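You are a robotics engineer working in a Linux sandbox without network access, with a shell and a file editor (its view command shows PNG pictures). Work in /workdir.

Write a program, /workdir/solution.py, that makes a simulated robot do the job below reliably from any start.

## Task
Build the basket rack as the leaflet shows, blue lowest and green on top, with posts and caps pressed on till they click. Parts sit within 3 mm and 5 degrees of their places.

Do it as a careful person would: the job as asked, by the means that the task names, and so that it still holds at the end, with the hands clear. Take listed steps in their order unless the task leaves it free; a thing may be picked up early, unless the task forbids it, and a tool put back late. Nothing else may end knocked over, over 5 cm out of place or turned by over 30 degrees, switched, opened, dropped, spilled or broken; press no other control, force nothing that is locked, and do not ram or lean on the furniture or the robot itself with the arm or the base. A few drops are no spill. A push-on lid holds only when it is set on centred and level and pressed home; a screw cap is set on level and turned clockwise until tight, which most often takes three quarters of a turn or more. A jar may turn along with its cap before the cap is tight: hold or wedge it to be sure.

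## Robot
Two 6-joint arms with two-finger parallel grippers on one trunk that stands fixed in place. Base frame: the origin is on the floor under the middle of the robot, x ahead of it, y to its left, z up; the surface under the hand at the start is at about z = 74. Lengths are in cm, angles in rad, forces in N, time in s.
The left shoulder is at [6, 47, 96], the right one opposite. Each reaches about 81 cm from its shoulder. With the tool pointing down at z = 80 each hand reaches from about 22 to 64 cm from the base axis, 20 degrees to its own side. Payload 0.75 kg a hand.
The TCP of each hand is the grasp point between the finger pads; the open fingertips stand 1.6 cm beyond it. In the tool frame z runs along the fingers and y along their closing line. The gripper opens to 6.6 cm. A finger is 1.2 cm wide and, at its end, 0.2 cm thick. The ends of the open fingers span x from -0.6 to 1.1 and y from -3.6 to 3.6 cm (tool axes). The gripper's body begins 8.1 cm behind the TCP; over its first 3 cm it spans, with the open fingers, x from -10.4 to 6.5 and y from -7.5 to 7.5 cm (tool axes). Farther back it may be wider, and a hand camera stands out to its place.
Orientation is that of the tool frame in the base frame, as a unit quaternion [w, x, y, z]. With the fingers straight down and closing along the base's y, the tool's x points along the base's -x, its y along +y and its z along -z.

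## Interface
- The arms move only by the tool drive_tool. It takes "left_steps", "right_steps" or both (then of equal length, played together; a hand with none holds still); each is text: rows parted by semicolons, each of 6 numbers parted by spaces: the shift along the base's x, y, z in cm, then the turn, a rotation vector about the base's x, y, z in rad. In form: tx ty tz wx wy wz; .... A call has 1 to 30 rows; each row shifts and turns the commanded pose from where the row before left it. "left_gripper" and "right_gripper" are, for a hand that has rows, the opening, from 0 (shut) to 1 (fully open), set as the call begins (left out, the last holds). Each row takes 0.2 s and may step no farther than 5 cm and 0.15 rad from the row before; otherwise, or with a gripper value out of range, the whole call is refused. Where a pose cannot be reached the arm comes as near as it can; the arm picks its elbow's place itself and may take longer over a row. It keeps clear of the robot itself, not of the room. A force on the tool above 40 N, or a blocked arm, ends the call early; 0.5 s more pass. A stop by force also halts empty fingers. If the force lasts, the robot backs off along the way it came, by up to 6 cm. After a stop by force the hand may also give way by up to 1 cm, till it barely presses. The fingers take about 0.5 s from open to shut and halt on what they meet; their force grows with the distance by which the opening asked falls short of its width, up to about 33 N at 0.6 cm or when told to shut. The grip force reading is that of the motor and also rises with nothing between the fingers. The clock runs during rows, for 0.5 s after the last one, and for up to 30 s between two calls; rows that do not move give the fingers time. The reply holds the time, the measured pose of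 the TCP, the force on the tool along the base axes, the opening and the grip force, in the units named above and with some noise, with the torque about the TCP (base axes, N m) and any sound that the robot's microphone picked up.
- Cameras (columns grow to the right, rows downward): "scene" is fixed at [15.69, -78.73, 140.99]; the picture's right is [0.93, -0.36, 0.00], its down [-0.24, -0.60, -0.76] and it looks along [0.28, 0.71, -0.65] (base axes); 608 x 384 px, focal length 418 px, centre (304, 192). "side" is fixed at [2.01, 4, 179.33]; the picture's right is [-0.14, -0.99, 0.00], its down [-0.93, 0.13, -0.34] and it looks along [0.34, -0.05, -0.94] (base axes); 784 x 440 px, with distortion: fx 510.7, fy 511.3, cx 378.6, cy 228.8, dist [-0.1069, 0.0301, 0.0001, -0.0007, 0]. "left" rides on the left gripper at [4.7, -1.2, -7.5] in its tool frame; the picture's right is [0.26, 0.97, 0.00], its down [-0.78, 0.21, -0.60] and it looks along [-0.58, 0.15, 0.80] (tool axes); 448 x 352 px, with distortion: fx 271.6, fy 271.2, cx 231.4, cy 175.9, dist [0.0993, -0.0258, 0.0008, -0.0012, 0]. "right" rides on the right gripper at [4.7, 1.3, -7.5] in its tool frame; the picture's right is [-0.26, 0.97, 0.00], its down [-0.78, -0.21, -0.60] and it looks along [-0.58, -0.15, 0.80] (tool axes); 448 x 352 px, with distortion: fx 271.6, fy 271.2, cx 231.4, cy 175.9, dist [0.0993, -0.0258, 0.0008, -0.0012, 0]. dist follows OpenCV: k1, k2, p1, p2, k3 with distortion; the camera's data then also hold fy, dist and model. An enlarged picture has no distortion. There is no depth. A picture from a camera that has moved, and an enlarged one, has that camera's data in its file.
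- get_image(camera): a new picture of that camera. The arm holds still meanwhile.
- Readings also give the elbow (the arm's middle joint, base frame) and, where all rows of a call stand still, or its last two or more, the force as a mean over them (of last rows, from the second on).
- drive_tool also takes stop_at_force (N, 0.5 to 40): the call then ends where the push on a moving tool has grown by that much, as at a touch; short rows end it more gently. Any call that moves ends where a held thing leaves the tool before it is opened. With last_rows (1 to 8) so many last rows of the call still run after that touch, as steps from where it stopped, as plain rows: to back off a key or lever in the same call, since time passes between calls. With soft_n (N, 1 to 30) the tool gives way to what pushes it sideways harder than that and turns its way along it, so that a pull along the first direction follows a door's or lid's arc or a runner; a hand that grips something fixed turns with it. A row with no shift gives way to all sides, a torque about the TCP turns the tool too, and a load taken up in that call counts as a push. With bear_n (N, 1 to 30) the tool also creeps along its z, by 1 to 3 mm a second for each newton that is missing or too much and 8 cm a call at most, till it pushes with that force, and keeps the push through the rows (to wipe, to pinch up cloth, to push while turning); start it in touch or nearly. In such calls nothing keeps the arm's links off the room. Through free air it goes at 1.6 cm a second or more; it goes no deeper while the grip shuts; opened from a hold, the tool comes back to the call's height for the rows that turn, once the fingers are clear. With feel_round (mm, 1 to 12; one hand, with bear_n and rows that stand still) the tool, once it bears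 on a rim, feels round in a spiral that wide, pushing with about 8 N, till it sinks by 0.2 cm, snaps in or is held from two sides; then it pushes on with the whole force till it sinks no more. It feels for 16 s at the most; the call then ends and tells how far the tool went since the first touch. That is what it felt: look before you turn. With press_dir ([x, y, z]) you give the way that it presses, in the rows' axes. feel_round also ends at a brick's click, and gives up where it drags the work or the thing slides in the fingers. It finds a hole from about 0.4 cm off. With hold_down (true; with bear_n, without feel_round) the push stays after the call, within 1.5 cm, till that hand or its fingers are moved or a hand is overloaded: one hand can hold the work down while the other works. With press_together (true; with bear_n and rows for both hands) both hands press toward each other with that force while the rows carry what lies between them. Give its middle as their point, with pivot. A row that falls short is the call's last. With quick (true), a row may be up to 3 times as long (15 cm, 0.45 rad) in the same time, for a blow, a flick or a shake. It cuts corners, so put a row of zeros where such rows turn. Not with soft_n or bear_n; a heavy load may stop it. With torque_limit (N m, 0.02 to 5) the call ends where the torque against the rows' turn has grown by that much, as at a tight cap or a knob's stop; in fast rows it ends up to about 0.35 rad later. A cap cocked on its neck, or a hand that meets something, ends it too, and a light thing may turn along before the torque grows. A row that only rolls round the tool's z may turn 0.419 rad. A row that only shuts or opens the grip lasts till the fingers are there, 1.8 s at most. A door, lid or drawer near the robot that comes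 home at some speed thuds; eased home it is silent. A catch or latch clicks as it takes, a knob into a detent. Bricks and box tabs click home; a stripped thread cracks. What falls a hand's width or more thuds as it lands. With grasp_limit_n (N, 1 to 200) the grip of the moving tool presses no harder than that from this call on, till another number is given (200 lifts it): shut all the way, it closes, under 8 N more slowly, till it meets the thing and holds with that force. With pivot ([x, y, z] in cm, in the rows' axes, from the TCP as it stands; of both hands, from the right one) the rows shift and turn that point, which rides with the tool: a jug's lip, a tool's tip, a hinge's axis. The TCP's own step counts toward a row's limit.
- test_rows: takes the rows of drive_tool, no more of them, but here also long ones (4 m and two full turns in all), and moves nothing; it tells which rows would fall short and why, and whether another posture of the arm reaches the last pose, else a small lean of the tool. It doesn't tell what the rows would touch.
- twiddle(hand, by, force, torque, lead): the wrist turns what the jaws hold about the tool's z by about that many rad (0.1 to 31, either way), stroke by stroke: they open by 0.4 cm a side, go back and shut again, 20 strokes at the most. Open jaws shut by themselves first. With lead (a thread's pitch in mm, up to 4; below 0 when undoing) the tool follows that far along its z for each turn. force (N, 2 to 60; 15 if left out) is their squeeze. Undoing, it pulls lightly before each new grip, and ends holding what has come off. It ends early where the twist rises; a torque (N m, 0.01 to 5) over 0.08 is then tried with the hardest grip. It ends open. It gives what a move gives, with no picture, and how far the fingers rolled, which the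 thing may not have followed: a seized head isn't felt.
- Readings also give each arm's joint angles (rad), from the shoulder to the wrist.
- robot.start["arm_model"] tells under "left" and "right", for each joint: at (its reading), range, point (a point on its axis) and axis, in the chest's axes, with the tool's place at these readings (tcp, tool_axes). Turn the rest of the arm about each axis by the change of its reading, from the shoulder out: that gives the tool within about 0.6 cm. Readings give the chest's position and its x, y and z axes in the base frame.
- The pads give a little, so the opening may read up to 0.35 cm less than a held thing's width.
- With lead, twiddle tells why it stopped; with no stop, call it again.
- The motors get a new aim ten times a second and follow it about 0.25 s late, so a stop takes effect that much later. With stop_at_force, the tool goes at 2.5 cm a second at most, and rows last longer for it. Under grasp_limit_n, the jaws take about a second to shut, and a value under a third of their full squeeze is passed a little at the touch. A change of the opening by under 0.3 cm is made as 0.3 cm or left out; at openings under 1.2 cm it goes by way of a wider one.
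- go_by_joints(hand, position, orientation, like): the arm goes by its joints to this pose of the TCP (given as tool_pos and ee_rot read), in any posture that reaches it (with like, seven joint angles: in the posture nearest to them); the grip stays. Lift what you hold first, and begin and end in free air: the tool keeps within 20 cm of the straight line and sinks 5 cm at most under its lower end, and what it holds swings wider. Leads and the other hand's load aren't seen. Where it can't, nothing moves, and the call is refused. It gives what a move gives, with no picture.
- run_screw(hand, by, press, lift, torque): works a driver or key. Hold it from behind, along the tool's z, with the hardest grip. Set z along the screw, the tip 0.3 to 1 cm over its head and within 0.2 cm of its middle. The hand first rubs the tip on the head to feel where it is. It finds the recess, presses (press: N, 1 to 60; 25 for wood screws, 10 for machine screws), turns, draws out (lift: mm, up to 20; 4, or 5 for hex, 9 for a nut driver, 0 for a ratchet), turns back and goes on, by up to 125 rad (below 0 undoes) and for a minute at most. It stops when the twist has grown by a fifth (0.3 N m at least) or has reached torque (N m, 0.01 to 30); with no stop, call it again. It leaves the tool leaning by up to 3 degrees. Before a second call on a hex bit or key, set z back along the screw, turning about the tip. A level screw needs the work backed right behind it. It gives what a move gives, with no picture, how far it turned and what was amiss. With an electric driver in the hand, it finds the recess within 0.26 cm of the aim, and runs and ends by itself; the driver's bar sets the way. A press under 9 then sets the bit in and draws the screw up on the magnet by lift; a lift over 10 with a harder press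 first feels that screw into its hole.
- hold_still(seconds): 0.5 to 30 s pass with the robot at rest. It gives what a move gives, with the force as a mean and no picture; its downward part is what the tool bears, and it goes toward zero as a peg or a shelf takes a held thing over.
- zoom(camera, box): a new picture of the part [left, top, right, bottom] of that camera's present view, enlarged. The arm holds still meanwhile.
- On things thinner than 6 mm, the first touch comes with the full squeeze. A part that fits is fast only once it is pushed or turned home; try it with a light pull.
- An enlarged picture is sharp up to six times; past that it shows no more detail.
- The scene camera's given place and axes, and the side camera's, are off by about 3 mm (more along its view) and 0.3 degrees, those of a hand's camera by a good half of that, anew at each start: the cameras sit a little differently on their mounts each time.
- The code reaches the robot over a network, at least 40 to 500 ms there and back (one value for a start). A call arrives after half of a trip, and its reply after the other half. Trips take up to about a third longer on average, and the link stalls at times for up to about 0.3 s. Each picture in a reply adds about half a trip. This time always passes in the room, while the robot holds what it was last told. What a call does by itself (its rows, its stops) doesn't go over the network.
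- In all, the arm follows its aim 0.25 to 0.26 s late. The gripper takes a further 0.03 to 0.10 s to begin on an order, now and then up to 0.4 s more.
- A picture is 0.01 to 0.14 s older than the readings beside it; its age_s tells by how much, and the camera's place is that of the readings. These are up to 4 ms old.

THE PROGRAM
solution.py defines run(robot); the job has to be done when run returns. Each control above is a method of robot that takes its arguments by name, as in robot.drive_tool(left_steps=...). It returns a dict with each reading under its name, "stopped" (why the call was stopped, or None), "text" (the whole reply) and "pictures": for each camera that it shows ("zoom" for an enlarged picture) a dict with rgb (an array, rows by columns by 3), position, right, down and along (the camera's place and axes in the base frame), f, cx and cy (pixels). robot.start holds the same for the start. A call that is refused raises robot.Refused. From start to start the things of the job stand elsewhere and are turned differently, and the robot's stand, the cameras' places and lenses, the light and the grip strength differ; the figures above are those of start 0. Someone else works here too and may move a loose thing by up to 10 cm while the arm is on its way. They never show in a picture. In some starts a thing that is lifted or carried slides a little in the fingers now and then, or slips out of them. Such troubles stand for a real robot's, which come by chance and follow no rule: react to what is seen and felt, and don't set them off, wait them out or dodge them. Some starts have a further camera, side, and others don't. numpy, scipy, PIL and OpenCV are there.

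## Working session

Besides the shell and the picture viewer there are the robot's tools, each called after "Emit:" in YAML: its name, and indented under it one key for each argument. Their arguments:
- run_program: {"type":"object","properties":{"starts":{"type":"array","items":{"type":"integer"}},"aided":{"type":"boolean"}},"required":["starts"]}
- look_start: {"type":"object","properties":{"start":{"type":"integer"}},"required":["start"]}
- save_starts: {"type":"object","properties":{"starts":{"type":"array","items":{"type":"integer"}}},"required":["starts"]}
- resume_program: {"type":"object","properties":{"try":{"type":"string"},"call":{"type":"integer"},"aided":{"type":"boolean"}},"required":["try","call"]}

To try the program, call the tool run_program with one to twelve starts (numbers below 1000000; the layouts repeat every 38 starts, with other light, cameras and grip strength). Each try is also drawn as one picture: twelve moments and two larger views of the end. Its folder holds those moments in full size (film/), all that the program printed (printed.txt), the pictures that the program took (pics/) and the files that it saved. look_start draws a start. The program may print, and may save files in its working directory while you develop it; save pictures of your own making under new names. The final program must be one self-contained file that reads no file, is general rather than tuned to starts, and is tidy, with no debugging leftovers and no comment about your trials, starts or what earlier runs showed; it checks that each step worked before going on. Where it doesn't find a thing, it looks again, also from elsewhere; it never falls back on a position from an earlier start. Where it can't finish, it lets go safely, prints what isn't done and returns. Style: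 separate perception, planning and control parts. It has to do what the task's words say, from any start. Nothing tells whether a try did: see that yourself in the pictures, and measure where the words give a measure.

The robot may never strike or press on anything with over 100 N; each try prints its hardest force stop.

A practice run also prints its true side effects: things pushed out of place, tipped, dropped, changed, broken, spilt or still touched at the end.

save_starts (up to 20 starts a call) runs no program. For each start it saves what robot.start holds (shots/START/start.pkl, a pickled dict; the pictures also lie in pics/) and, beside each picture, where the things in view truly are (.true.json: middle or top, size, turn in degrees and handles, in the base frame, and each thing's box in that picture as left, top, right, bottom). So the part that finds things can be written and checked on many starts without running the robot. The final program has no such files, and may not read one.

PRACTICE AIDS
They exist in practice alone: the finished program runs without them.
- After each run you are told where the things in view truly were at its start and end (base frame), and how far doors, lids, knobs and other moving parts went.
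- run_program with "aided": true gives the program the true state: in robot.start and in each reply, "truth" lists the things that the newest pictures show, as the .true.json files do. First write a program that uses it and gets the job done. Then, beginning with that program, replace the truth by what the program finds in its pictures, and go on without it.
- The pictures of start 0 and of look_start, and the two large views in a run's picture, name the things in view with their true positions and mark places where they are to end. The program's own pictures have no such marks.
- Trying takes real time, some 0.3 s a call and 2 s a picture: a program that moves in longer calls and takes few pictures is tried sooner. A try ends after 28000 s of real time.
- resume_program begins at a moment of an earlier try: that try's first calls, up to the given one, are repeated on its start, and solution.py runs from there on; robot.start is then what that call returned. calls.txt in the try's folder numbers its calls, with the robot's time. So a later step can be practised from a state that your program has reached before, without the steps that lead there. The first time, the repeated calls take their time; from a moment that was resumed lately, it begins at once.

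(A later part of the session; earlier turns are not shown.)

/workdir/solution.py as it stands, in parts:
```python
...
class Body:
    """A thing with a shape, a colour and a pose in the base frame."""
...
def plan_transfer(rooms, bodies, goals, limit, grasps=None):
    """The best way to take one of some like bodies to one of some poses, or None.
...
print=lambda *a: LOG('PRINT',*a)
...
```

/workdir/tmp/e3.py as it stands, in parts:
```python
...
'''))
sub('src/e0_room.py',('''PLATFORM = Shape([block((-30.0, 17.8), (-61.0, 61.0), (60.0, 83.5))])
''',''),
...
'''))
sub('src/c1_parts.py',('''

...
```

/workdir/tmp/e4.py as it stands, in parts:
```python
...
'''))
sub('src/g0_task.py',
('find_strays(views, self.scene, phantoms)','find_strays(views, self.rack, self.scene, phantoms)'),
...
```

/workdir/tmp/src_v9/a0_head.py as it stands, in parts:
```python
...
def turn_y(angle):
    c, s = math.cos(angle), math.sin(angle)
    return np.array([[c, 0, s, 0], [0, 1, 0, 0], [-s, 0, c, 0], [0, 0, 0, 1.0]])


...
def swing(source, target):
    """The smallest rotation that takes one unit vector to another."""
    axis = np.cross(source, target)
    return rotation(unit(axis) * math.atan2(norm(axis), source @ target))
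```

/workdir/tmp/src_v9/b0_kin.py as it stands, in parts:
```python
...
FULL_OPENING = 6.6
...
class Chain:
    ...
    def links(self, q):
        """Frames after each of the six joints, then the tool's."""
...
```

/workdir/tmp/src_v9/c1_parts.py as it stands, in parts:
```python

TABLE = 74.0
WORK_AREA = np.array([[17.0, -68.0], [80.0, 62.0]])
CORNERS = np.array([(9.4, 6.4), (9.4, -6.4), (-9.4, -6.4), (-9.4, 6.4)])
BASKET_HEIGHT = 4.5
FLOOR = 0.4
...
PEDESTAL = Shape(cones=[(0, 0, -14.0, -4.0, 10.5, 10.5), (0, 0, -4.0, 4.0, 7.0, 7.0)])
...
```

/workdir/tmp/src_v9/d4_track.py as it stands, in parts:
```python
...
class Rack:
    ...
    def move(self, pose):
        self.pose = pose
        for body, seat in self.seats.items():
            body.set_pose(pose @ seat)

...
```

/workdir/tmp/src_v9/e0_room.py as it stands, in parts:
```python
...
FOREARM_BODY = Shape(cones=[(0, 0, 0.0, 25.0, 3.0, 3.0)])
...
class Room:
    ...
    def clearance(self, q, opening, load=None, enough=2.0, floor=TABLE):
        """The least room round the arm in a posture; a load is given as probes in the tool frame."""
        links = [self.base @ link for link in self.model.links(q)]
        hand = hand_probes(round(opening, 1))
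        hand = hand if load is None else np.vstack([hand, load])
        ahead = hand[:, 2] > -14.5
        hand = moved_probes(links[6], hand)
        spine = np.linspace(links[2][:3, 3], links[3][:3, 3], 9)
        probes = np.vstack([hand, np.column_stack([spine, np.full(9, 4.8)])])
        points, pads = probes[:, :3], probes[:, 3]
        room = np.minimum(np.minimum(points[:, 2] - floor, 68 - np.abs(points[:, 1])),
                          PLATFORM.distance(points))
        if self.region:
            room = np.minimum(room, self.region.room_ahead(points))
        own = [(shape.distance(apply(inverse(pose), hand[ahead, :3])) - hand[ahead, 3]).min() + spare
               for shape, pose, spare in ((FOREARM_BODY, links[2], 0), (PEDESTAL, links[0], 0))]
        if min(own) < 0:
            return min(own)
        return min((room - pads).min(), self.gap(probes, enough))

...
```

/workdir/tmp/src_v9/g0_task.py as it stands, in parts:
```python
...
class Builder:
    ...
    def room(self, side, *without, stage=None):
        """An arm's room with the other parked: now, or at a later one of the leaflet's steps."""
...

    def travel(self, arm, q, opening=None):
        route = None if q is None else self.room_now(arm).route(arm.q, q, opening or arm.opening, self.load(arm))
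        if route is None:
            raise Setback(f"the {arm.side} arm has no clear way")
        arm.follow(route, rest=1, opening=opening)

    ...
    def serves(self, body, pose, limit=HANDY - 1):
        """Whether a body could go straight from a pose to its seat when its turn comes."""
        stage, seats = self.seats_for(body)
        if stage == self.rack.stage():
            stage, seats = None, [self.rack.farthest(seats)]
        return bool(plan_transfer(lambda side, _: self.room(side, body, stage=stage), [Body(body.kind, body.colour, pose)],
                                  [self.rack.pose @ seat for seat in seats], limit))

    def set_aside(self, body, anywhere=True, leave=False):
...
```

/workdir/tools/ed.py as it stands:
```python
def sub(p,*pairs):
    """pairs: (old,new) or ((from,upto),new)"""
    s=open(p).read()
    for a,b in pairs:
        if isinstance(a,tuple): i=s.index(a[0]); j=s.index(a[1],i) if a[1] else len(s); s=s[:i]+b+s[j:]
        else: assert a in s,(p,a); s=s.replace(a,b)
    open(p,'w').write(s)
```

```bash
cd /workdir && cat src/d1_detect.py src/d2_survey.py src/d3_eyes.py src/d4_track.py
```

```text
# =============================================================================
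# Perception: finding parts
# =============================================================================

def lying_freely(body, spread=1.5):
    """A placement that lets a resting body slide and turn on its support."""
    return Placement.near(body.pose, (spread, spread, 0, 0, 0, 0.2 * spread), frame(body.middle))


def look_alikes(body):
    """Bodies in the same spot that a rough look could take for this one, itself first."""
    lying = body.pose[2, 2] < 0.7
    turns = [(body.middle, k * QUARTER) for k in ((0, 1, 2, 3) if body.kind == "cup" else (0, 2) if lying else (0,))]
    if lying and body.kind == "post":
        turns.append((apply(body.pose, POST_LENGTH / 2 * UP), math.pi))
    poses = [frame(pivot) @ turn_z(turn) @ frame(-pivot) @ body.pose for pivot, turn in turns]
    if lying and body.kind == "post":
        poses += [pose @ frame(slip * UP) for pose in poses[:2] for slip in (-3.0, -1.5, 1.5, 3.0)]
    if lying and body.kind == "cap":
        poses.append(frame(body.middle - POST_RADIUS * UP))
    return [Body(body.kind, body.colour, pose) for pose in poses]


def agreement(sightings):
    """Between -1 and 1: how closely the pictures bear out all the expected edges."""
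    total = weight = 0.0
    for s in sightings:
        weights = np.where(s.outline, 1.0, 0.4)
        total += weights @ (2 * s.found * np.exp(-0.5 * (s.errors() / 1.3) ** 2) - 1)
        weight += weights.sum()
    return total / (weight + 5)


def credit(views, body, scene):
    """Above zero if the two views that show a body best leave no doubt that it is there.

    A pale strip on the table has the sides of a post, so more is asked of posts there.
    """
    shares = sorted(s.matched().sum() / (s.outline.sum() + 2)
                    for s in observe(views, [body], scene, 2) if s.outline.sum() >= 8)
    return sum(shares[-2:]) / 2 - (0.75 if body.kind == "post" and body.pose[2, 3] < TABLE + 2 else 0.55)


def best_fitting(candidates, views, scene, reaches=(6, 3, 2)):
    """Fits each resting candidate to the views; gives the best one with its sightings."""
    fits = []
    for body in candidates:
        body.placement = lying_freely(body)
        sightings = adjust(views, [body], scene, reaches)
        fits.append((agreement(sightings) if sightings else -1, body, sightings))
    return max(fits, key=lambda fit: fit[0])[1:]


class Finder:
    """Searches a view for patches of the parts' colours that no known body accounts for."""

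    def __init__(self, view, scene):
        self.view, self.scene = view.frozen(), []
        self.masks = {colour: mask.astype(np.uint8) for colour, mask in colour_masks(view).items()}
        # What a pixel without the colour says against a part being there.
        self.against = np.where(view.rgb.max(-1) < 0.55 * table_level(view)[0], 0.2, 1).astype(np.float32)
        for body in scene:
            self.explain(body)

    def outline(self, shape, pose):
        pixels, _ = self.view.project(apply(pose, shape.vertices))
        return cv2.convexHull(np.clip(pixels, -1e4, 1e4).astype(np.float32))[:, 0]

    def explain(self, body):
        self.scene.append(body)
        if self.view.may_show(body):
            polygon = np.round(self.outline(body.shape, body.pose)).astype(np.int32)
            cv2.fillConvexPoly(self.masks[body.colour], polygon, 0)
            cv2.polylines(self.masks[body.colour], [polygon], True, 0, 4)
            cv2.fillConvexPoly(self.against, polygon, 0.4)

    def patches(self, colour, level):
        """The pixels of each patch that is about as large as some of the parts, largest first."""
        count, labels, stats, centres = cv2.connectedComponentsWithStats(self.masks[colour])
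        least, most = {"white": (1.2, 70), "yellow": (5, 150)}.get(colour, (60, 600))
        for k in 1 + np.argsort(-stats[1:, cv2.CC_STAT_AREA])[:30]:
            spot = self.view.on_level(centres[k], level + 1)
            area = stats[k, cv2.CC_STAT_AREA] * (self.view.project(spot)[1] / self.view.focal) ** 2
            if inside_work_area(spot) and least < area < most and stats[k, cv2.CC_STAT_AREA] > 25:
                yield np.argwhere(labels == k)[:, ::-1]

    def match(self, patch, colour, kind, rest, period, level):
        """The pose in which a resting part's outline best covers a patch, and two scores for it."""
        view, shape = self.view, SHAPES[kind]
        height = level + apply(rest, shape.middle)[2]
        spot = view.on_level(patch.mean(0), height)
        radius = 1.35 * shape.radius * view.focal / view.project(spot)[1]
        scale = min(1.0, 22 / radius)
        low = patch.min(0) - 1.3 * radius
        size = np.ceil((np.ptp(patch, axis=0) + 2.6 * radius) * scale).astype(int) + 3
        against = self.against * (0.5 if colour == "white" else 1)     # in shade, white is as grey as the table
        votes = cv2.warpAffine(np.where(self.masks[colour] > 0, np.float32(1), -against),
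                               np.column_stack([scale * np.eye(2), -scale * low]),
                               tuple(size.tolist()), borderValue=-0.1)
        half, best = math.ceil(radius * scale), (-np.inf, 0, None)
        for yaw in np.linspace(0, period, max(1, round(period / 0.2)), False):
            turned = turn_z(yaw) @ rest
            polygon = self.outline(shape, shifted(turned, (*spot[:2], level))) - patch.mean(0)
            stencil = np.zeros((2 * half + 1, 2 * half + 1), np.float32)
            cv2.fillConvexPoly(stencil, np.round(16 * (0.96 * scale * polygon + half)).astype(np.int32),
                               1, shift=4)
            _, score, _, corner = cv2.minMaxLoc(cv2.matchTemplate(votes, stencil, cv2.TM_CCORR))
            if score / scale ** 2 > best[0]:
                place = view.on_level(low + np.add(corner, half) / scale, height)
                best = score / scale ** 2, score / stencil.sum(), shifted(turned, (*place[:2], level))
        return best

    def identify(self, patch, colour, kinds, level, any_rest):
        """The part that a patch shows, or None."""
        matches = [(*self.match(patch, colour, kind, rest, period, level), kind)
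                   for kind in kinds for rest, period in RESTS[kind][:None if any_rest else 1]]
        least = max(match[0] for match in matches) * (0.4 if any_rest else 0.7)
        candidates = [body for score, share, pose, kind in matches if share > 0.3 and score > least
                      for body in look_alikes(Body(kind, colour, pose))]
        if candidates:
            reaches = (14, 7, 3, 2) if kinds == ["basket"] else (6, 3, 2)
            body, sightings = best_fitting(candidates, [self.view], self.scene, reaches)
            share, count = support(sightings, body)
            in_view = self.view.contains(self.outline(body.shape, body.pose)).mean()
            if share > 0.62 and count >= 8 and in_view > (0.5 if body.kind == "basket" else 0.9):
                return body
        return None

    def find(self, wanted, level=TABLE, any_rest=False):
        """New bodies of the wanted kinds and colours that rest on the level."""
        found = []
        for colour in dict.fromkeys(colour for _, colour in wanted):
            kinds = [kind for kind, other in wanted if other == colour]
            tried, searching = set(), True
            while searching:
                searching = False
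                for patch in list(self.patches(colour, level)):
                    key = len(patch), *patch[0]
                    if key in tried or self.masks[colour][patch[:, 1], patch[:, 0]].mean() < 0.9:
                        continue
                    tried.add(key)
                    body = self.identify(patch, colour, kinds, level, any_rest)
                    if body and not any(overlap(body, other) for other in self.scene):
                        self.explain(body)
                        found.append(body)
                        searching = True
        return found


def overlap(body, other):
    """Whether two bodies would lie well inside each other."""
    if norm(body.middle - other.middle) > body.shape.radius + other.shape.radius:
        return False
    for one, two in ((body, other), (other, body)):
        core = one.shape.middle + np.vstack([share * (one.shape.vertices - one.shape.middle)
                                             for share in (0.2, 0.6)])
        if (two.shape.distance(apply(inverse(two.pose) @ one.pose, core)) < -0.1).mean() > 0.03:
            return True
    return body.kind == other.kind and norm(body.middle - other.middle) < 1.5


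class Survey:
    """Fits the parts on the table and the errors of arms and cameras to a growing set of views."""

    def __init__(self):
        self.views, self.postponed, self.sightings = [], [], []
        self.placements = {}

    @property
    def bodies(self):
        return list(self.placements)

    def register(self, view):
        """The edges of the known bodies in a view whose pose is still rough, or None."""
        placement, pose = view.placement, view.placement.pose()
        shift, turn = placement.uncertainty()
        view.pose = pose
        if turn > 0.012:
            pose = nudged(pose, np.r_[0, 0, 0, best_aim(view, self.bodies, min(0.15, 3 * turn))])
        view.placement = Placement.near(pose, [shift + 0.1] * 3 + [turn + 0.003] * 3)
        for body in self.bodies:
            body.set_pose(body.pose)
        if turn > 0.004:
            adjust([view], self.bodies, reaches=(16, 9))
        for body in self.bodies:
            body.placement = lying_freely(body, 0.3)
        sightings = adjust([view], self.bodies, reaches=(7, 3))
        view.placement = placement
        good = [s for s in sightings if support([s], s.body)[0] > 0.5]
        return good if sum(s.outline.sum() for s in good) > 80 and len(good) > 1 or turn < 0.004 else None

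    def add(self, view, trusted=False):
        sightings = self.register(view) if self.bodies else None
        if sightings is None and not trusted:
            self.postponed.append(view)
            self.fit((2,))
            return
        self.views.append(view)
        self.sightings += sightings or []
        self.fit((100, 10, 2))
        self.search(view, KIT)

    def search(self, view, wanted):
        """Takes in the wanted parts that a view shows; what seemed a cap may be the end of a post."""
        doubt_caps = ("post", "white") in wanted
        known = [body for body in self.bodies if not (doubt_caps and body.kind == "cap")]
        found = [body for body in Finder(view, known).find(KIT if doubt_caps else wanted)
                 if body.kind != "cap" or not any(overlap(body, other) for other in self.bodies)]
        self.placements.update({body: lying_freely(body) for body in found})
        self.sightings += observe([view], found, known, 2)

    def fit(self, tolerances):
        for body, placement in self.placements.items():
            body.placement, body.pose = placement, placement.pose()
        solve(self.sightings, tolerances)
        for view in self.views:
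            view.pose = view.placement.pose()

    def review(self):
        """Goes over all views again, now that their places are known."""
        postponed, self.postponed = self.postponed, []
        for view in postponed:
            self.add(view)
        self.weed()
        for view in self.views[::-1]:
            count = len(self.bodies)
            self.search(view, missing_from(self.bodies))
            if len(self.bodies) > count:
                self.weed(self.bodies[count:])

    def weed(self, doubtful=None):
        """Settles which way round the doubtful parts lie, and drops what the views don't agree on."""
        views, ranking = [view.frozen() for view in self.views], {}
        for body in self.bodies:
            scene = [other for other in self.bodies if other is not body and not overlap(body, other)]
            if doubtful is None or body in doubtful:
                seen = sorted(observe(views, [body], scene, 6), key=lambda s: -s.found[s.outline].sum())
                body, _ = best_fitting(look_alikes(body), [s.view for s in seen[:4]], scene)
            if (surplus := credit(views, body, scene)) > 0:
                ranking[body] = body.kind != "cap", surplus
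        self.placements = {}
        for body in sorted(ranking, key=ranking.get, reverse=True):
            if ((body.kind, body.colour) in missing_from(self.bodies)
                    and not any(overlap(body, other) for other in self.bodies)):
                self.placements[body] = lying_freely(body)
        for reach in (4, 2):
            self.sightings = observe(self.views, self.bodies, (), reach)
            self.fit((reach, 0.5 * reach))


def missing_from(bodies):
    """The kinds and colours of which the kit has more than are among the bodies."""
    return [key for key, count in KIT.items()
            if sum((body.kind, body.colour) == key for body in bodies) < count]


class Eyes:
    """Takes views with the robot's cameras."""

    def __init__(self, robot, arms):
        self.robot, self.arms = robot, arms
        self.lenses = {name: dict(picture, rgb=np.zeros_like(picture["rgb"]))
                       for name, picture in robot.start["pictures"].items()}
        self.fixed = {name: Placement.near(camera_pose(lens), (0.3, 0.3, 1.2, 0.005, 0.005, 0.005),
                                           camera_pose(lens))
                      for name, lens in self.lenses.items() if name not in arms}
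        self.casts = {name: [] for name in self.lenses}

    def blank(self, name):
        """What a camera's view would be like now, without a picture."""
        arm = self.arms.get(name)
        pose = arm.tool @ arm.model.true_mount() if arm else self.fixed[name].pose()
        view = View(self.lenses[name], Placement.fixed(pose), (0, 0))
        view.screens = self.screens(name, pose)
        return view

    def screens(self, name, camera):
        solids = [(PLATFORM, np.eye(4))]
        for side, arm in self.arms.items():
            solids.append((finger_shape(arm.opening, 0.12), arm.tool))
            if side != name:
                solids += arm_solids(arm.model, arm.q)
        return [(shape, inverse(camera) @ pose) for shape, pose in solids]

    def look(self, name, points=None):
        """A new view, enlarged about the points if any are given."""
        blank = self.blank(name)
        low, high = np.zeros(2), blank.size
        if points is not None:
            pixels = np.clip(blank.project(points)[0], 0, blank.size)
            half = blank.size / 2 * np.clip(((np.ptp(pixels, axis=0) + 16) / blank.size).max(), 1 / 5, 1)
            middle = np.clip((pixels.min(0) + pixels.max(0)) / 2, half, blank.size - half)
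            low, high = middle - half, middle + half
        picture = self.robot.zoom(camera=name, box=[round(v) for v in (*low, *high)])["pictures"]["zoom"]
        arm, placement = self.arms.get(name), self.fixed.get(name)
        if arm:
            arm.read_q = arm.model.joints(camera_pose(picture) @ inverse(arm.model.mount), arm.read_q)
            placement = arm.model.camera_placement(arm.read_q).then(
                Placement.near(np.eye(4), [0.04] * 3 + [0.0013] * 3))
        view = View(picture, placement)
        view.name = name
        if points is None and len(self.casts[name]) < 7:
            self.casts[name].append(view.cast)
        view.cast = np.median(self.casts[name] or [view.cast], axis=0)
        view.screens = self.screens(name, self.blank(name).pose)
        return view

    def look_at(self, bodies, scene, names, focus=None):
        """Views of the bodies by those of the named cameras that can see them."""
        views = []
        for name in names:
            points = [apply(s.body.pose, s.points[s.outline])
                      for s in expected_edges(self.blank(name), bodies, scene)]
            points = np.vstack([np.zeros((0, 3)), *points])
            if focus is not None:
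                points = points[norm(points - focus, axis=1) < 15]
            if len(points) >= 5:
                views.append(self.look(name, np.vstack([points + step for step in (1.5, -1.5)])).frozen())
        return views


# =============================================================================
# Perception: keeping track of the parts
# =============================================================================

DOUBTFUL, BORNE_OUT = 0.4, 0.55     # shares of a body's outline that the pictures show
HEAD_START = 0.12                   # by so much another fit has to beat the expected one


class Rack:
    """The parts built so far, each with its seat in the blue basket's frame."""

    def __init__(self, pose):
        self.pose, self.seats = pose, {}

    def add(self, body, seat):
        self.seats[body] = seat
        self.move(self.pose)

    def move(self, pose):
        self.pose = pose
        for body, seat in self.seats.items():
            body.set_pose(pose @ seat)

    def vacant(self, seats):
        return [seat for seat in seats if not any(np.allclose(seat, taken) for taken in self.seats.values())]

    def farthest(self, seats):
        return max(seats, key=lambda seat: (self.pose @ seat)[0, 3])

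    def stage(self):
        """The number of the first of the leaflet's steps that isn't done."""
        return next((k for k, step in enumerate(STEPS) if self.vacant(step[2])), len(STEPS))

    def top_tier(self):
        """The highest basket and what stands or hangs on it."""
        bodies = list(self.seats)
        return bodies[max((k for k, body in enumerate(bodies) if body.kind == "basket"), default=0):]

    def loosen(self):
        """Lets the whole rack be fitted anew; gives its placement."""
        level = frame((*self.pose[:2, 3], TABLE)) @ turn_z(heading(self.pose[:3, 0]))
        placement = Placement.near(level, (0.5, 0.5, 0.08, 0, 0, 0.05))
        for body, seat in self.seats.items():
            body.placement = placement.then(Placement.fixed(seat))
        return placement


def slackened(views, firm=None):
    """The views, each but that of the firm camera free to be off by a little."""
    views = [view.frozen() for view in views]
    for view in views:
        if view.name != firm:
            view.placement = Placement.near(view.pose, [0.1] * 3 + [0.001] * 3)
    return views


def fit_with_rack(views, body, placements, rack, scene, firm=None):
    """Fits a part and the top of the rack together, from the best of some placements of the part.

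    Gives the support for each of the two.
    """
    rack_pose, tier, fits = rack.pose, rack.top_tier(), []
    for body.placement in placements:
        rack.move(rack_pose)
        placement = rack.loosen()
        sightings = adjust(slackened(views, firm), [body, *tier], scene, (12, 6, 3, 2))
        fits.append((agreement([s for s in sightings if s.body is body]) - HEAD_START * bool(fits), body.pose,
                     placement.pose(), support(sightings, body)[0], support(sightings, tier[0])[0]))
        if fits[-1][3] > 0.8:
            break
    _, pose, fitted, part_share, rack_share = max(fits, key=lambda fit: fit[0])
    body.set_pose(pose)
    rack.move(fitted if rack_share > DOUBTFUL else rack_pose)
    return part_share, rack_share


def held_placements(body, tool):
    """Ways in which a part may sit between the fingers: as it is thought to, then slid or swivelled."""
    pads = tool @ frame(FINGER_END - 0.8 * UP)
    spread = (0.25, 0.1, 0.25, 0.012, 0.02 if body.kind == "cap" else 0.06, 0.012)
    slips = [frame(0.7 * way) for way in (0 * UP, UP, X_AXIS, -X_AXIS, -UP)]
    if body.kind != "cap":
        slips += [turn_y(swivel) for swivel in (0.2, -0.2, 0.45, -0.45)]
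    return [Placement.near(pads @ slip @ inverse(pads) @ body.pose, spread, pads) for slip in slips]


def refit_resting(views, body, scene, firm=None):
    """Fits a resting body anew, either way round, if the views bear it out; gives its support."""
    before, fits = body.pose, []
    for alike in look_alikes(body):
        body.placement = lying_freely(alike, 0.5)
        sightings = adjust(slackened(views, firm), [body], scene, (12, 6, 3, 2))
        fits.append((agreement(sightings) - HEAD_START * bool(fits), body.pose, *support(sightings, body)))
    _, pose, share, count = max(fits, key=lambda fit: fit[0])
    body.set_pose(pose if share > BORNE_OUT else before)
    return share, count


def vanished(views, bodies, scene):
    """The bodies whose edges the views should show and don't."""
    found = collections.defaultdict(list)
    for sighting in observe(views, bodies, scene, 3):
        found[sighting.body].extend(sighting.found[sighting.outline])
    return [body for body, edges in found.items() if len(edges) >= 10 and np.mean(edges) < 0.33]


def find_rack(views, rack, loose):
    """Fits the rack anew, also where it has been moved some way; tells whether it shows."""
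    tier, before = rack.top_tier(), rack.pose
    basket = tier[0]

    def guesses():
        yield before
        for view in views:
            level = TABLE + rack.seats[basket][2, 3]
            for body in Finder(view, loose).find([(basket.kind, basket.colour)], level):
                yield body.pose @ turn_z(math.pi * (body.pose[:3, 0] @ before[:3, 0] < 0))

    for guess in guesses():
        rack.move(guess)
        placement = rack.loosen()
        if support(adjust(slackened(views), tier, [*loose, *rack.seats], (14, 7, 3, 2)), basket)[0] > BORNE_OUT:
            rack.move(placement.pose())
            return True
    rack.move(before)
    return False


def find_strays(views, rack, scene, phantoms):
    """Parts that the scene lacks: in the next vacant seats, or in any rest on the table or in a basket."""
    found = []
    for kind, colour, seats in STEPS[rack.stage():][:1]:
        for body in (Body(kind, colour, rack.pose @ seat) for seat in rack.vacant(seats)):
            if (kind, colour) in missing_from(scene + found) and refit_resting(views, body, scene)[0] > 0.7:
                found.append(body)
    floors = [body.pose[2, 3] + FLOOR for body in scene if body.kind == "basket" and body.pose[2, 3] > TABLE + 1]
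    for view, level in itertools.product(views, (TABLE, *floors)):
        for body in Finder(view, scene + found).find(missing_from(scene + found), level, any_rest=True):
            known = scene + found
            rise = floor_under(body, known) - level
            if (abs(rise) < 1 and (body.kind, body.colour) in missing_from(known)
                    and sum(overlap(body, phantom) for phantom in phantoms) < 2):
                body.set_pose(shifted(body.pose, rise * UP))
                body, _ = best_fitting(look_alikes(body), views, known, (10, 5, 2))
                if refit_resting(views, body, known)[0] > BORNE_OUT:
                    found.append(body)
    return found


def floor_under(body, scene):
    """The height of the table, or of the floor of the basket that a body is in."""
    return max([TABLE] + [other.pose[2, 3] + FLOOR for other in scene if other.kind == "basket" and (
        np.abs(apply(inverse(other.pose), body.middle) - 4 * UP) < (9.4, 6.4, 4)).all()])
```

```bash
cd /workdir && cat src/f0_control.py; cat tools/build.py; cat tools/smoke.py; cat exp/debug.py
```

```text
# =============================================================================
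# Control
# =============================================================================

COMPLIANCE = np.array([4.0, 3.6, 3.2, 8.0, 5.5, 45.0]) * 1e-3      # rad per N m
LEAST_REVERSAL = np.array([0.8, 5.0, 1.5, 2.0, 2.0, 3.0]) * 1e-3   # not worth turning a joint back for
ERROR_WEIGHTS = np.array([1, 1, 0.5, 6, 6, 6])
CONTACT_FORCE = 22.0    # N; more than the joints' friction feigns


class Setback(Exception):
    """A step didn't go as planned."""


class Arm:
    """Moves one arm along paths of true joint angles, allowing for its sag and friction."""

    def __init__(self, robot, side):
        self.robot, self.side = robot, side
        self.model = ArmModel(side, robot.start)
        self.clicks = 0                                 # parts heard clicking home, less those heard coming off
        self.bias = np.array([0, 0, 0.005, 0, 0, 0])    # by how much the joints sag less than reckoned
        self.note(robot.start)
        self.guess_aim()

    def note(self, reply):
        def reading(name):
            return np.asarray(reply[f"{self.side}_{name}"], float)
        q = self.model.from_readings(reading("joint angles"))
        rest = reading("tool_pos") - self.model.tool(q)[:3, 3]
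        self.read_q = q + np.clip(np.linalg.pinv(self.model.jacobian(q)[:3]) @ rest, -1e-3, 1e-3)
        self.opening = float(reading("opening"))
        self.force = reading("mean force" if f"{self.side}_mean force" in reply else "force")
        self.clicks += sum(line.count("snap") + line.count("click") - line.count("pop")
                           for line in reply["text"].splitlines() if line.startswith("heard"))
        self.reply = reply

    @property
    def q(self):
        return self.read_q + self.model.offsets(self.read_q)

    @property
    def tool(self):
        return self.model.true_tool(self.q)

    def sag(self, q):
        """How far the joints give under the arm's weight and the tool's downward push."""
        return COMPLIANCE * (self.model.gravity(q) + self.push / 100 * self.model.jacobian(q)[2]) - self.bias

    def friction(self, q):
        """How far an aim has to be ahead of its joint to move it."""
        return 1e-3 * (np.array([2.0, 10.0, 3.0, 2.0, 4.5, 3.0])
                       + np.array([0, 1.3, 1.3, 0, 0, 0]) * np.abs(self.model.gravity(q)))

    def guess_aim(self):
        """Takes the commanded pose to be what holds the arm where it is, without friction."""
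        self.push = 0.0
        self.lead = np.zeros(6)         # how far each motor's aim is ahead of its joint, sag apart
        self.aim = self.model.tool(self.read_q - self.sag(self.read_q))

    def call(self, control, **arguments):
        try:
            self.note(getattr(self.robot, control)(**arguments))
        except self.robot.Refused as refusal:
            self.guess_aim()
            raise Setback(f"the {self.side} arm refused: {refusal}") from None
        if self.reply["stopped"] or "out of reach" in self.reply["text"]:
            self.guess_aim()
            raise Setback(f"the {self.side} arm was stopped: {self.reply['stopped'] or 'out of reach'}")
        aim = self.model.joints(self.aim, self.read_q)
        if aim is not None:
            self.lead = aim + self.sag(self.read_q) - self.read_q

    def reset_aim(self):
        """Learns the commanded pose anew by giving one outright; in free air only."""
        self.guess_aim()
        turn = rotation_vector(self.aim[:3, :3])
        quaternion = np.r_[math.cos(norm(turn) / 2), math.sin(norm(turn) / 2) * unit(turn)]
        self.call("go_by_joints", hand=self.side, position=self.aim[:3, 3].tolist(),
                  orientation=quaternion.tolist())

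    def send(self, aims, opening=None, **options):
        """Plays the tool poses as rows."""
        if opening is not None:
            options[f"{self.side}_gripper"] = opening / FULL_OPENING
        for first in range(0, len(aims), 30):
            rows = []
            for aim in aims[first:first + 30]:
                row = np.round(difference(aim, self.aim), 5)
                self.aim = nudged(self.aim, row)
                rows.append(" ".join(f"{value:.5f}" for value in row))
            self.call("drive_tool", **{f"{self.side}_steps": "; ".join(rows)}, **options)

    def follow(self, path, pace=1.0, rest=0, opening=None, **options):
        """Moves through the true joint angles of a path, at a share of the top speed."""
        q, lead, aims = self.read_q, self.lead, []
        start = q - self.sag(q) + lead
        self.push = 0.0
        for waypoint in path:
            goal = waypoint - self.model.offsets(waypoint)
            travel = goal - q
            lead = np.where(np.abs(travel) > 1e-3, np.sign(travel) * self.friction(goal), lead)
            end = goal - self.sag(goal) + lead
            aims += self.rows_between(start, end, pace)
            q, start = goal, end
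        self.send(aims + aims[-1:] * rest, opening, **options)

    def rows_between(self, start, end, pace):
        for count in itertools.count(1):
            poses = [self.model.tool(start + (end - start) * k / count) for k in range(count + 1)]
            steps = np.array([difference(b, a) for a, b in zip(poses, poses[1:])])
            if max(norm(steps[:, :3], axis=1).max() / 4.8, norm(steps[:, 3:], axis=1).max() / 0.145) <= pace:
                return poses[1:]

    def nudge(self, pose, push=0.0, reserve=0.006):
        """One correction toward a true pose close by, bearing down with so many newtons.

        A joint that sticks is urged on by no more than the reserve.
        """
        jacobian = self.model.jacobian(self.q) * ERROR_WEIGHTS[:, None]
        error = difference(pose, self.tool) * ERROR_WEIGHTS
        travel = np.linalg.solve(jacobian, error)
        friction = self.friction(self.read_q)
        moving = np.abs(travel) > np.where(travel * self.lead < 0, LEAST_REVERSAL, 7e-4)
        travel = np.linalg.lstsq(jacobian * moving, error, rcond=None)[0]
        way = np.sign(travel) * moving
        lead = np.where(moving, way * np.maximum(way * self.lead, 0.95 * friction), self.lead)
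        if push:
            lead[1:3] = -np.sign(jacobian[2, 1:3]) * friction[1:3]
        start = self.read_q - self.sag(self.read_q) + self.lead
        self.push = push
        end = (self.read_q - self.sag(self.read_q) + travel
               + np.clip(lead, -friction - reserve, friction + reserve))
        aims = self.rows_between(start, end, 0.25)
        self.send(aims + aims[-1:] * 2)

    def settle(self, pose, tolerance=0.1, rounds=4):
        """In free air, corrects the aim until the readings put the tool at the true pose."""
        for _ in range(rounds):
            if norm(difference(pose, self.tool) * ERROR_WEIGHTS) < tolerance:
                break
            before = self.read_q
            self.nudge(pose, reserve=0.015)
            if norm(self.force) > CONTACT_FORCE:
                break
            travel = self.read_q - before
            surplus = 0.3 * (np.abs(travel) > 0.002) * (self.lead - np.sign(travel) * self.friction(before))
            self.bias, self.lead = self.bias + surplus, self.lead - surplus

    def lower(self, pose, step):
        """Comes down to a pose in steps, till it is there or meets something; gives the height left."""
        stalls = 0
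        while True:
            height = self.tool[2, 3] - pose[2, 3]
            if height < 0.12 or stalls == 2:
                return height
            self.nudge(shifted(pose, max(height - step, 0) * UP))
            gained = height - self.tool[2, 3] + pose[2, 3]
            stalls = stalls + 1 if gained < 0.3 * min(step, height) else 0

    def press(self, limit):
        """Bears down harder and harder till a click is heard or the force is at the limit, then eases off."""
        pose, clicks, push = self.tool, self.clicks, min(limit, 6)
        for _ in range(math.ceil(limit / 4)):
            pose[2, 3] = self.tool[2, 3] - 0.1
            self.nudge(pose, push)
            if self.clicks > clicks:
                break
            push = max(push + min(4, 0.7 * (limit - norm(self.force))), 1)
        self.nudge(self.tool, 0.5, reserve=0)

    def grip(self, opening):
        self.send([self.aim], opening)
import sys, glob
# usage: build.py [extra files] [@run:call]
files=sorted(glob.glob('/workdir/src/*.py'))+[a for a in sys.argv[1:] if a[0]!='@']
tail=''.join('\nRESUME=(%r,%s)\n'%tuple(a[1:].split(':')) for a in sys.argv[1:] if a[0]=='@')
open('/workdir/solution.py','w').write(''.join(open(f).read() for f in files)+tail)
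compile(open('/workdir/solution.py').read(),'solution.py','exec')
# runs the built solution.py against a stub robot (kinematics only, rendered nothing): catches name/type errors early
import runpy,pickle,os,sys,subprocess
os.makedirs('/workdir/tmp/smoke',exist_ok=True); os.chdir('/workdir/tmp/smoke')
g=runpy.run_path('/workdir/solution.py')
class R:
    start=pickle.load(open('/workdir/shots/0/start.pkl','rb'))
    class Refused(Exception): pass
    def __getattr__(s,n):
        def f(**k): raise s.Refused('stub')
        return f
g['run'](R())
if os.path.exists('trace.txt'): print(open('trace.txt').read().strip().split('\n')[-1][:200])
import ast,builtins
tree=ast.parse(open('/workdir/solution.py').read())
names={n.id for n in ast.walk(tree) if isinstance(n,ast.Name) and not isinstance(n.ctx,ast.Load)}|{a.arg for a in ast.walk(tree) if isinstance(a,ast.arg)}|{n.name for n in ast.walk(tree) if isinstance(n,(ast.FunctionDef,ast.ClassDef,ast.ExceptHandler))}|set(g)|set(dir(builtins))
print('undefined:',{n.id for n in ast.walk(tree) if isinstance(n,ast.Name)}-names)
for c in [n for n in tree.body if isinstance(n,ast.ClassDef)]:
    have=set(dir(g[c.name]))|{n.attr for n in ast.walk(tree) if isinstance(n,ast.Attribute) and isinstance(n.ctx,ast.Store)}
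    bad={n.attr for n in ast.walk(c) if isinstance(n,ast.Attribute) and isinstance(n.value,ast.Name) and n.value.id=='self'}-have
    if bad: print('missing attrs',c.name,bad)


# ---- development instrumentation
import pickle, time, traceback, builtins
np.set_printoptions(precision=2, suppress=True, linewidth=200)
_D=dict(n=0,t=0,f=open('trace.txt','w'),b=None,k=0,truth=None)
def LOG(*a): builtins.print('[%d %.0fs c%.0f]'%(_D['n'],_D['t'],time.process_time()),*a,file=_D['f'],flush=True)
class _Robot:
    def __init__(s,r): s.r=r; s.start=r.start; s.Refused=r.Refused
    def __getattr__(s,name):
        def call(**kw):
            _D['n']+=1; r=getattr(s.r,name)(**kw); _D['t']=r.get('time',_D['t'])
            if r.get('truth'): _D['truth']=r['truth']
            if name!='zoom':
                ex=[l for l in r['text'].split('\n') if not l.startswith(('left_','right_','left joints','right joints','time','chest','head'))]
                if ex or r['stopped']: LOG('  REPLY',r['stopped'],ex)
            return r
        return call
def _f(x):
    if isinstance(x,Body): return '%s(%.1f,%.1f,%.1f)'%(x.kind if x.kind!='basket' else x.colour,*x.middle)
    if isinstance(x,Arm): return x.side
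    if isinstance(x,Transfer): return 'T[%.1f %s w%.1f sk%.1f %s -> %s]'%(x.cost,x.side,x.grasp.width,x.grasp.skew,_f(x.pick),_f(x.place))
    if isinstance(x,Stance): return '<%s %.1f p%s z%s q%s o%s>'%(_f(x.subject),x.cost,x.tool[:3,3].round(),x.tool[:3,2].round(1),x.q.round(1),x.opening)
    if isinstance(x,np.ndarray): return str(x[:3,3].round(1)) if x.shape==(4,4) else str(x)
    if isinstance(x,(list,tuple)): return '['+' '.join(_f(v) for v in x[:4])+']'
    if isinstance(x,float): return '%.2f'%x
    return 'fn' if callable(x) else str(x)
def _wrap(cls,name,before=True,after=None):
    f=getattr(cls,name,None)
    if f is None: return
    def g(s,*a,**k):
        if before: LOG(name,*map(_f,a))
        try: r=f(s,*a,**k)
        except Setback as e:
            if not hasattr(e,'seen'): e.seen=1; LOG('SETBACK in',name,e)
            raise
        if after: LOG('  ',name,after(s,r,*a))
        return r
    setattr(cls,name,g)
for _n in ('pick','set_down','seat_held','set_aside','make_room','mount','free_hands','views_of','take_stock','inspect'): _wrap(Builder,_n)
_wrap(Builder,'survey',False,lambda s,r:'%d %s site %s %.2f'%(len(s.loose),' '.join(map(_f,s.loose)),s.rack.pose[:2,3],heading(s.rack.pose[:3,0])))
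_wrap(Builder,'watch',False,lambda s,r,a,*_:'%s %s %s'%(r,a.side,a.tool[:3,3]))
_wrap(Builder,'check_on',False,lambda s,r,a,b:_f(b))
_wrap(Builder,'seated_tool',False,lambda s,r,*_:'err mm/mrad %s'%(difference(s.holder.tool,r)*[10,10,10,1e3,1e3,1e3]).round(1))
_wrap(Arm,'nudge',False,lambda s,r,p,F=0:'%s F%d %s'%((difference(s.tool,p)*[10,10,10,1e3,1e3,1e3]).round(1),F,s.force.round()))
_wrap(Arm,'lower',False,lambda s,r,*_:_f(r)); _wrap(Arm,'press',False,lambda s,r,*_:'clicks %d'%s.clicks); _wrap(Arm,'grip',False,lambda s,r,*_:_f(s.opening))
def _draw(S,tag):
    ims=[]
    for v in dict.fromkeys(g.view for g in S):
        im=v.rgb[...,::-1].copy()
        for g in S:
            if g.view is v:
                px,_=v.project(apply(g.body.pose,g.points)); ok=g.found&(np.abs(g.errors())<1.5)
                for p,o,l in zip(px,ok,g.outline): cv2.circle(im,tuple(int(v) for v in np.clip(p*16,-1e6,1e6)),12,((0,255,0) if l else (255,0,0)) if o else ((0,0,255) if l else (255,0,255)),-1,cv2.LINE_AA,4)
        ims.append(cv2.resize(im,(im.shape[1]*300//im.shape[0],300),interpolation=cv2.INTER_AREA))
    if ims: cv2.imwrite('fit%04d.jpg'%_D['n'],np.hstack(ims))
_adjust=adjust
def adjust(*a,**k):
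    _D['S']=_adjust(*a,**k); return _D['S']
_fwr=fit_with_rack
def _dumpview(v): return dict({k:x for k,x in v.__dict__.items() if k not in('placement','screens','rgb')},png=cv2.imencode('.png',v.rgb)[1],screens=[((s.blocks,s.cones,s.domes),p) for s,p in v.screens])
def fit_with_rack(views,body,placements,rack,scene,firm=None):
    p,rp=body.pose,rack.pose; b=_D['b']; K=[10,10,10,1e3,1e3,1e3]; tool=b.arms[firm].tool if firm else None
    dump=dict(views=[_dumpview(v) for v in views],scene=[(x.kind,x.colour,x.pose) for x in scene],body=scene.index(body),rack=rp,seats=[(scene.index(x),s) for x,s in rack.seats.items()],firm=firm,tool=tool,truth=_D['truth'])
    r=_fwr(views,body,placements,rack,scene,firm); P=tool@frame(FINGER_END-.8*UP) if firm else frame(body.middle)
    if min(r)<0.8 or not firm or _D['n']%3==0: pickle.dump(dump,open('fit%04d.pkl'%_D['n'],'wb'))
    if not firm: p=rack.pose@inverse(rp)@p
    LOG('   fit_held' if firm else '   fit_seated',_f(r),' '.join('%s:%.2f/%d'%(s.view.name,*support([s],body)) for s in _D['S'] if s.body is body),'slid',(difference(inverse(P)@body.pose@inverse(p)@P,np.eye(4))*K).round(1),'rack',(difference(rack.pose,rp)*K).round(1)[[0,1,2,5]]); _draw(_D['S'],'held'); return r
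_refit=refit_resting
def refit_resting(views,body,*a):
    r=_refit(views,body,*a)
    if r[0]<0.7: LOG('   refit',_f(body),_f(r)); _draw(_D['S'],'')
    return r
_strays=find_strays
def find_strays(*a):
    r=_strays(*a); LOG('   strays',_f(r)); return r
def _save(b,seats):
    st=dict(loose=[(x.kind,x.colour,x.pose) for x in b.loose],rack=b.rack.pose,prepared=b.prepared,seats=[(x.kind,x.colour,s) for x,s in b.rack.seats.items()],region=b.region.__dict__,
        arms={h:dict(e=a.model.errors.value,mount=a.model.mount,aim=a.aim,lead=a.lead,bias=a.bias,q=a.read_q,o=a.opening) for h,a in b.arms.items()},
        fixed={k:p.unknowns[0].value for k,p in b.eyes.fixed.items()},casts=b.eyes.casts)
    _D.setdefault('states',{})[_D['n']]=st; pickle.dump(dict(start=_D['start'],states=_D['states']),open('state.pkl','wb'))
def _load(b,st):
    b.loose=[Body(*x) for x in st['loose']]; b.rack=Rack(st['rack']); b.region=Region(b.loose or [Body('basket','blue',st['rack'])]); b.region.__dict__=st['region']
    for k,c,s in st['seats']: b.rack.add(Body(k,c,s),s)
    for h,a in b.arms.items(): d=st['arms'][h]; a.bias=d.get('bias',a.bias*0); a.model.errors.value,a.model.mount,a.aim,a.lead,a.read_q,a.opening=d['e'],d['mount'],d['aim'],d['lead'],d['q'],d['o']
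    for k,p in b.eyes.fixed.items(): p.unknowns[0].value=st['fixed'][k]
    b.prepared=st.get('prepared',0); b.eyes.casts=st['casts']; b.focus=b.rack.pose[:3,3]
_mount=Builder.mount
def _m(s,*a): _save(s,a); return _mount(s,*a)
Builder.mount=_m
_base=Builder.set_base
def _b(s): _save(s,()); LOG('set_base'); return _base(s)
Builder.set_base=_b
def run(robot):
    r=_Robot(robot); R=globals().get('RESUME')
    if R: d=pickle.load(open('/workdir/runs/%s/state.pkl'%R[0],'rb')); r.start=d['start']; _D['n']=R[1]
    _D['start']={k:v for k,v in dict(r.start).items()}
    b=_D['b']=Builder(r)
    if R: _load(b,d['states'][R[1]]); b.survey=lambda:None
    try:
        b.build()
        LOG('DONE')
    except BaseException as e: isinstance(e,Setback) or LOG(traceback.format_exc()); LOG('FAILED',repr(e))
    try: b.stand_clear()
    except Exception: LOG(traceback.format_exc())
    try: _D['truth'] and _judge(robot)
    except Exception: LOG(traceback.format_exc())
print=lambda *a: LOG('PRINT',*a)
def _judge(robot):
    T={}
    for c in robot.start['pictures'] if not globals().get('RESUME') else _D['start']['pictures']:
        for t in robot.get_image(camera=c).get('truth') or []: T[t['name'],tuple(t['centre'])]=t
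    T=list(T.values()); B=sorted((t for t in T if 'rack basket' in t['name']),key=lambda t:t['centre'][2]); top=B[-1]
    P=frame(top['centre'])@turn_z(np.radians(top['yaw']))@frame((0,0,-25.85)); out=[]
    for t in T:
        k=t['name'].split()[-1]; S=[P@s for kk,_,ss in STEPS+[('basket',0,[np.eye(4)])] if kk==k for s in ss]
        e,s=min(((norm(apply(s,SHAPES[k].middle)-t['centre']),s) for s in S),key=lambda x:x[0])
        a=0 if k in('post','cap') else abs(np.degrees(wrap(heading(s[:3,0])-np.radians(t['yaw']),np.pi*(2 if k=='cup' else 1))))
        out.append((max(e/.3,a/5),'%s %.1fmm %.0fdeg tilt%s'%(k,e*10,a,t.get('tilt'))))
    LOG('JUDGE',len(T),'PASS' if max(out)[0]<1 else 'FAIL',[o[1] for o in sorted(out)[::-1][:3]])

_credit0=credit
def credit(views,body,scene):
    r=_credit0(views,body,scene)
    if len(views)<6: LOG('credit',_f(body),'%.2f'%r)
    return r
```

```bash
cd /workdir && python tools/build.py && cat > /tmp/un.py <<'EOF'
import ast,collections
src=open('/workdir/solution.py').read(); tree=ast.parse(src)
loads=collections.Counter()
for n in ast.walk(tree):
    if isinstance(n,ast.Name) and isinstance(n.ctx,ast.Load): loads[n.id]+=1
    if isinstance(n,ast.Attribute) and isinstance(n.ctx,ast.Load): loads[n.attr]+=1
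for n in ast.walk(tree):
    if isinstance(n,(ast.FunctionDef,ast.ClassDef)) and not loads[n.name]: print('unused def',n.name)
    if isinstance(n,ast.Attribute) and isinstance(n.ctx,ast.Store) and not loads[n.attr]: print('unused attr',n.attr,n.lineno)
    if isinstance(n,ast.Name) and isinstance(n.ctx,ast.Store) and not loads[n.id] and n.id!='_': print('unused name',n.id,n.lineno)
for f in [n for n in ast.walk(tree) if isinstance(n,ast.FunctionDef)]:
    used={n.id for n in ast.walk(f) if isinstance(n,ast.Name) and isinstance(n.ctx,ast.Load)}
    for a in f.args.args:
        if a.arg not in used and a.arg not in('self','_'): print('unused arg',f.name,a.arg)
    for n in ast.walk(f):
        if isinstance(n,ast.Name) and isinstance(n.ctx,ast.Store) and n.id not in used and n.id!='_': print('unused local',f.name,n.id)
for i,l in enumerate(src.split('\n'),1):
    if len(l)>118: print(i,len(l),l.strip()[:100])
EOF
python /tmp/un.py; grep -n "options" solution.py | sed -n 1,40p | grep -n "follow\|send"; grep -n "\.follow(" solution.py; python -m pyflakes solution.py 2>&1 | head -3; python -m pycodestyle --max-line-length=120 solution.py 2>&1 | head
```

```text
unused def swing
unused name POINTING_DOWN 120
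unused local patches count
2492 123 return bool(plan_transfer(lambda side, _: self.room(side, body, stage=stage), [Body(body.kind, body.
9:1963:    def send(self, aims, opening=None, **options):
12:1975:    def follow(self, path, pace=1.0, rest=0, opening=None, **options):
13:1987:        self.send(aims + aims[-1:] * rest, opening, **options)
2131:            arm.follow([np.r_[arm.q[0], PARKED[1:5], arm.q[5]], PARKED, self.parking[arm.side]], rest=1)
2137:                arm.follow([q * arm.model.signs], rest=1)
2139:            arm.follow([self.parking[side]])
2261:        arm.follow(route, rest=1, opening=opening)
2272:        arm.follow(path, pace, rest=1)
2296:            arm.follow(route, rest=1, opening=FULL_OPENING)
python3.13: No module named pyflakes
python3.13: No module named pycodestyle
```

```bash
cd /workdir && grep -n "def swing\|POINTING_DOWN\|\*\*options\|count, labels" src/*.py; grep -n "swing\|POINTING_DOWN" tools/*.py exp/debug.py exp/trouble.py | head; cat tools/ed.py; ls runs | tail -3
```

```text
src/a0_head.py:103:def swing(source, target):
src/b0_kin.py:14:POINTING_DOWN = turn_y(math.pi)
src/d1_detect.py:81:        count, labels, stats, centres = cv2.connectedComponentsWithStats(self.masks[colour])
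src/f0_control.py:84:    def send(self, aims, opening=None, **options):
src/f0_control.py:94:            self.call("drive_tool", **{f"{self.side}_steps": "; ".join(rows)}, **options)
src/f0_control.py:96:    def follow(self, path, pace=1.0, rest=0, opening=None, **options):
src/f0_control.py:108:        self.send(aims + aims[-1:] * rest, opening, **options)
def sub(p,*pairs):
    """pairs: (old,new) or ((from,upto),new)"""
    s=open(p).read()
    for a,b in pairs:
        if isinstance(a,tuple): i=s.index(a[0]); j=s.index(a[1],i) if a[1] else len(s); s=s[:i]+b+s[j:]
        else: assert a in s,(p,a); s=s.replace(a,b)
    open(p,'w').write(s)
021_start93
021_start94
021_start95
```

```bash
cd /workdir && cat > /tmp/e.py <<'EOF'
exec(open('/workdir/tools/ed.py').read())
sub('src/a0_head.py',(('\n\ndef swing(',None),''))
sub('src/b0_kin.py',('POINTING_DOWN = turn_y(math.pi)\n',''))
sub('src/d1_detect.py',('count, labels, stats, centres','_, labels, stats, centres'))
sub('src/f0_control.py',
 ('def send(self, aims, opening=None, **options):','def send(self, aims, opening=None):'),
 ('''        if opening is not None:
            options[f"{self.side}_gripper"] = opening / FULL_OPENING
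''','''        gripper = {} if opening is None else {f"{self.side}_gripper": opening / FULL_OPENING}
'''),
 ('"; ".join(rows)}, **options)','"; ".join(rows)}, **gripper)'),
 ('opening=None, **options):','opening=None):'),
 ('opening, **options)','opening)'))
sub('src/e0_room.py',
 ('''- hand[ahead, 3]).min() + spare
               for shape, pose, spare in ((FOREARM_BODY, links[2], 0), (PEDESTAL, links[0], 0))]''',
  '''- hand[ahead, 3]).min()
               for shape, pose in ((FOREARM_BODY, links[2]), (PEDESTAL, links[0]))]'''))
sub('src/d4_track.py',
 ('''    for body.placement in placements:
        rack.move(rack_pose)
''','''    for guess in placements:
        body.placement = guess
        rack.move(rack_pose)
'''))
sub('src/g0_task.py',
 ('''        return bool(plan_transfer(lambda side, _: self.room(side, body, stage=stage), [Body(body.kind, body.colour, pose)],
                                  [self.rack.pose @ seat for seat in seats], limit))
''','''        there, goals = Body(body.kind, body.colour, pose), [self.rack.pose @ seat for seat in seats]
        return bool(plan_transfer(lambda side, _: self.room(side, body, stage=stage), [there], goals, limit))
'''))
sub('src/c1_parts.py',('''

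TABLE = 74.0
''','''

# =============================================================================
# The kit, the robot's body and the leaflet's steps
# =============================================================================

TABLE = 74.0
'''))
EOF
python /tmp/e.py && python tools/build.py && python tools/smoke.py && python /tmp/un.py; grep -n -i "debug\|pickle\|open(\|truth\|trial\|start [0-9]" solution.py; wc -l solution.py; timeout 200 python tools/dry.py 3 | cut -c1-80; rm -rf tmp/src_v9; cp -r src tmp/src_v9; cp solution.py tmp/solution_v9.py
```

```text
Given up: the left arm refused: stub. Not mounted: 1 x blue basket, 4 x white post, 1 x pink basket, 4 x white post, 1 x green basket, 4 x white cap, 1 x yellow divider, 2 x yellow cup.
Setback: the left arm refused: stub
Setback: the left arm refused: stub
Setback: the right arm refused: stub
[4 0s c0] PRINT Setback: the right arm refused: stub
undefined: set()
2658 solution.py
3 ok 13s cpu, 315s travel site(36,2); 0A divider(34,-0)>48,-42; 0A post(34,11)>4
```

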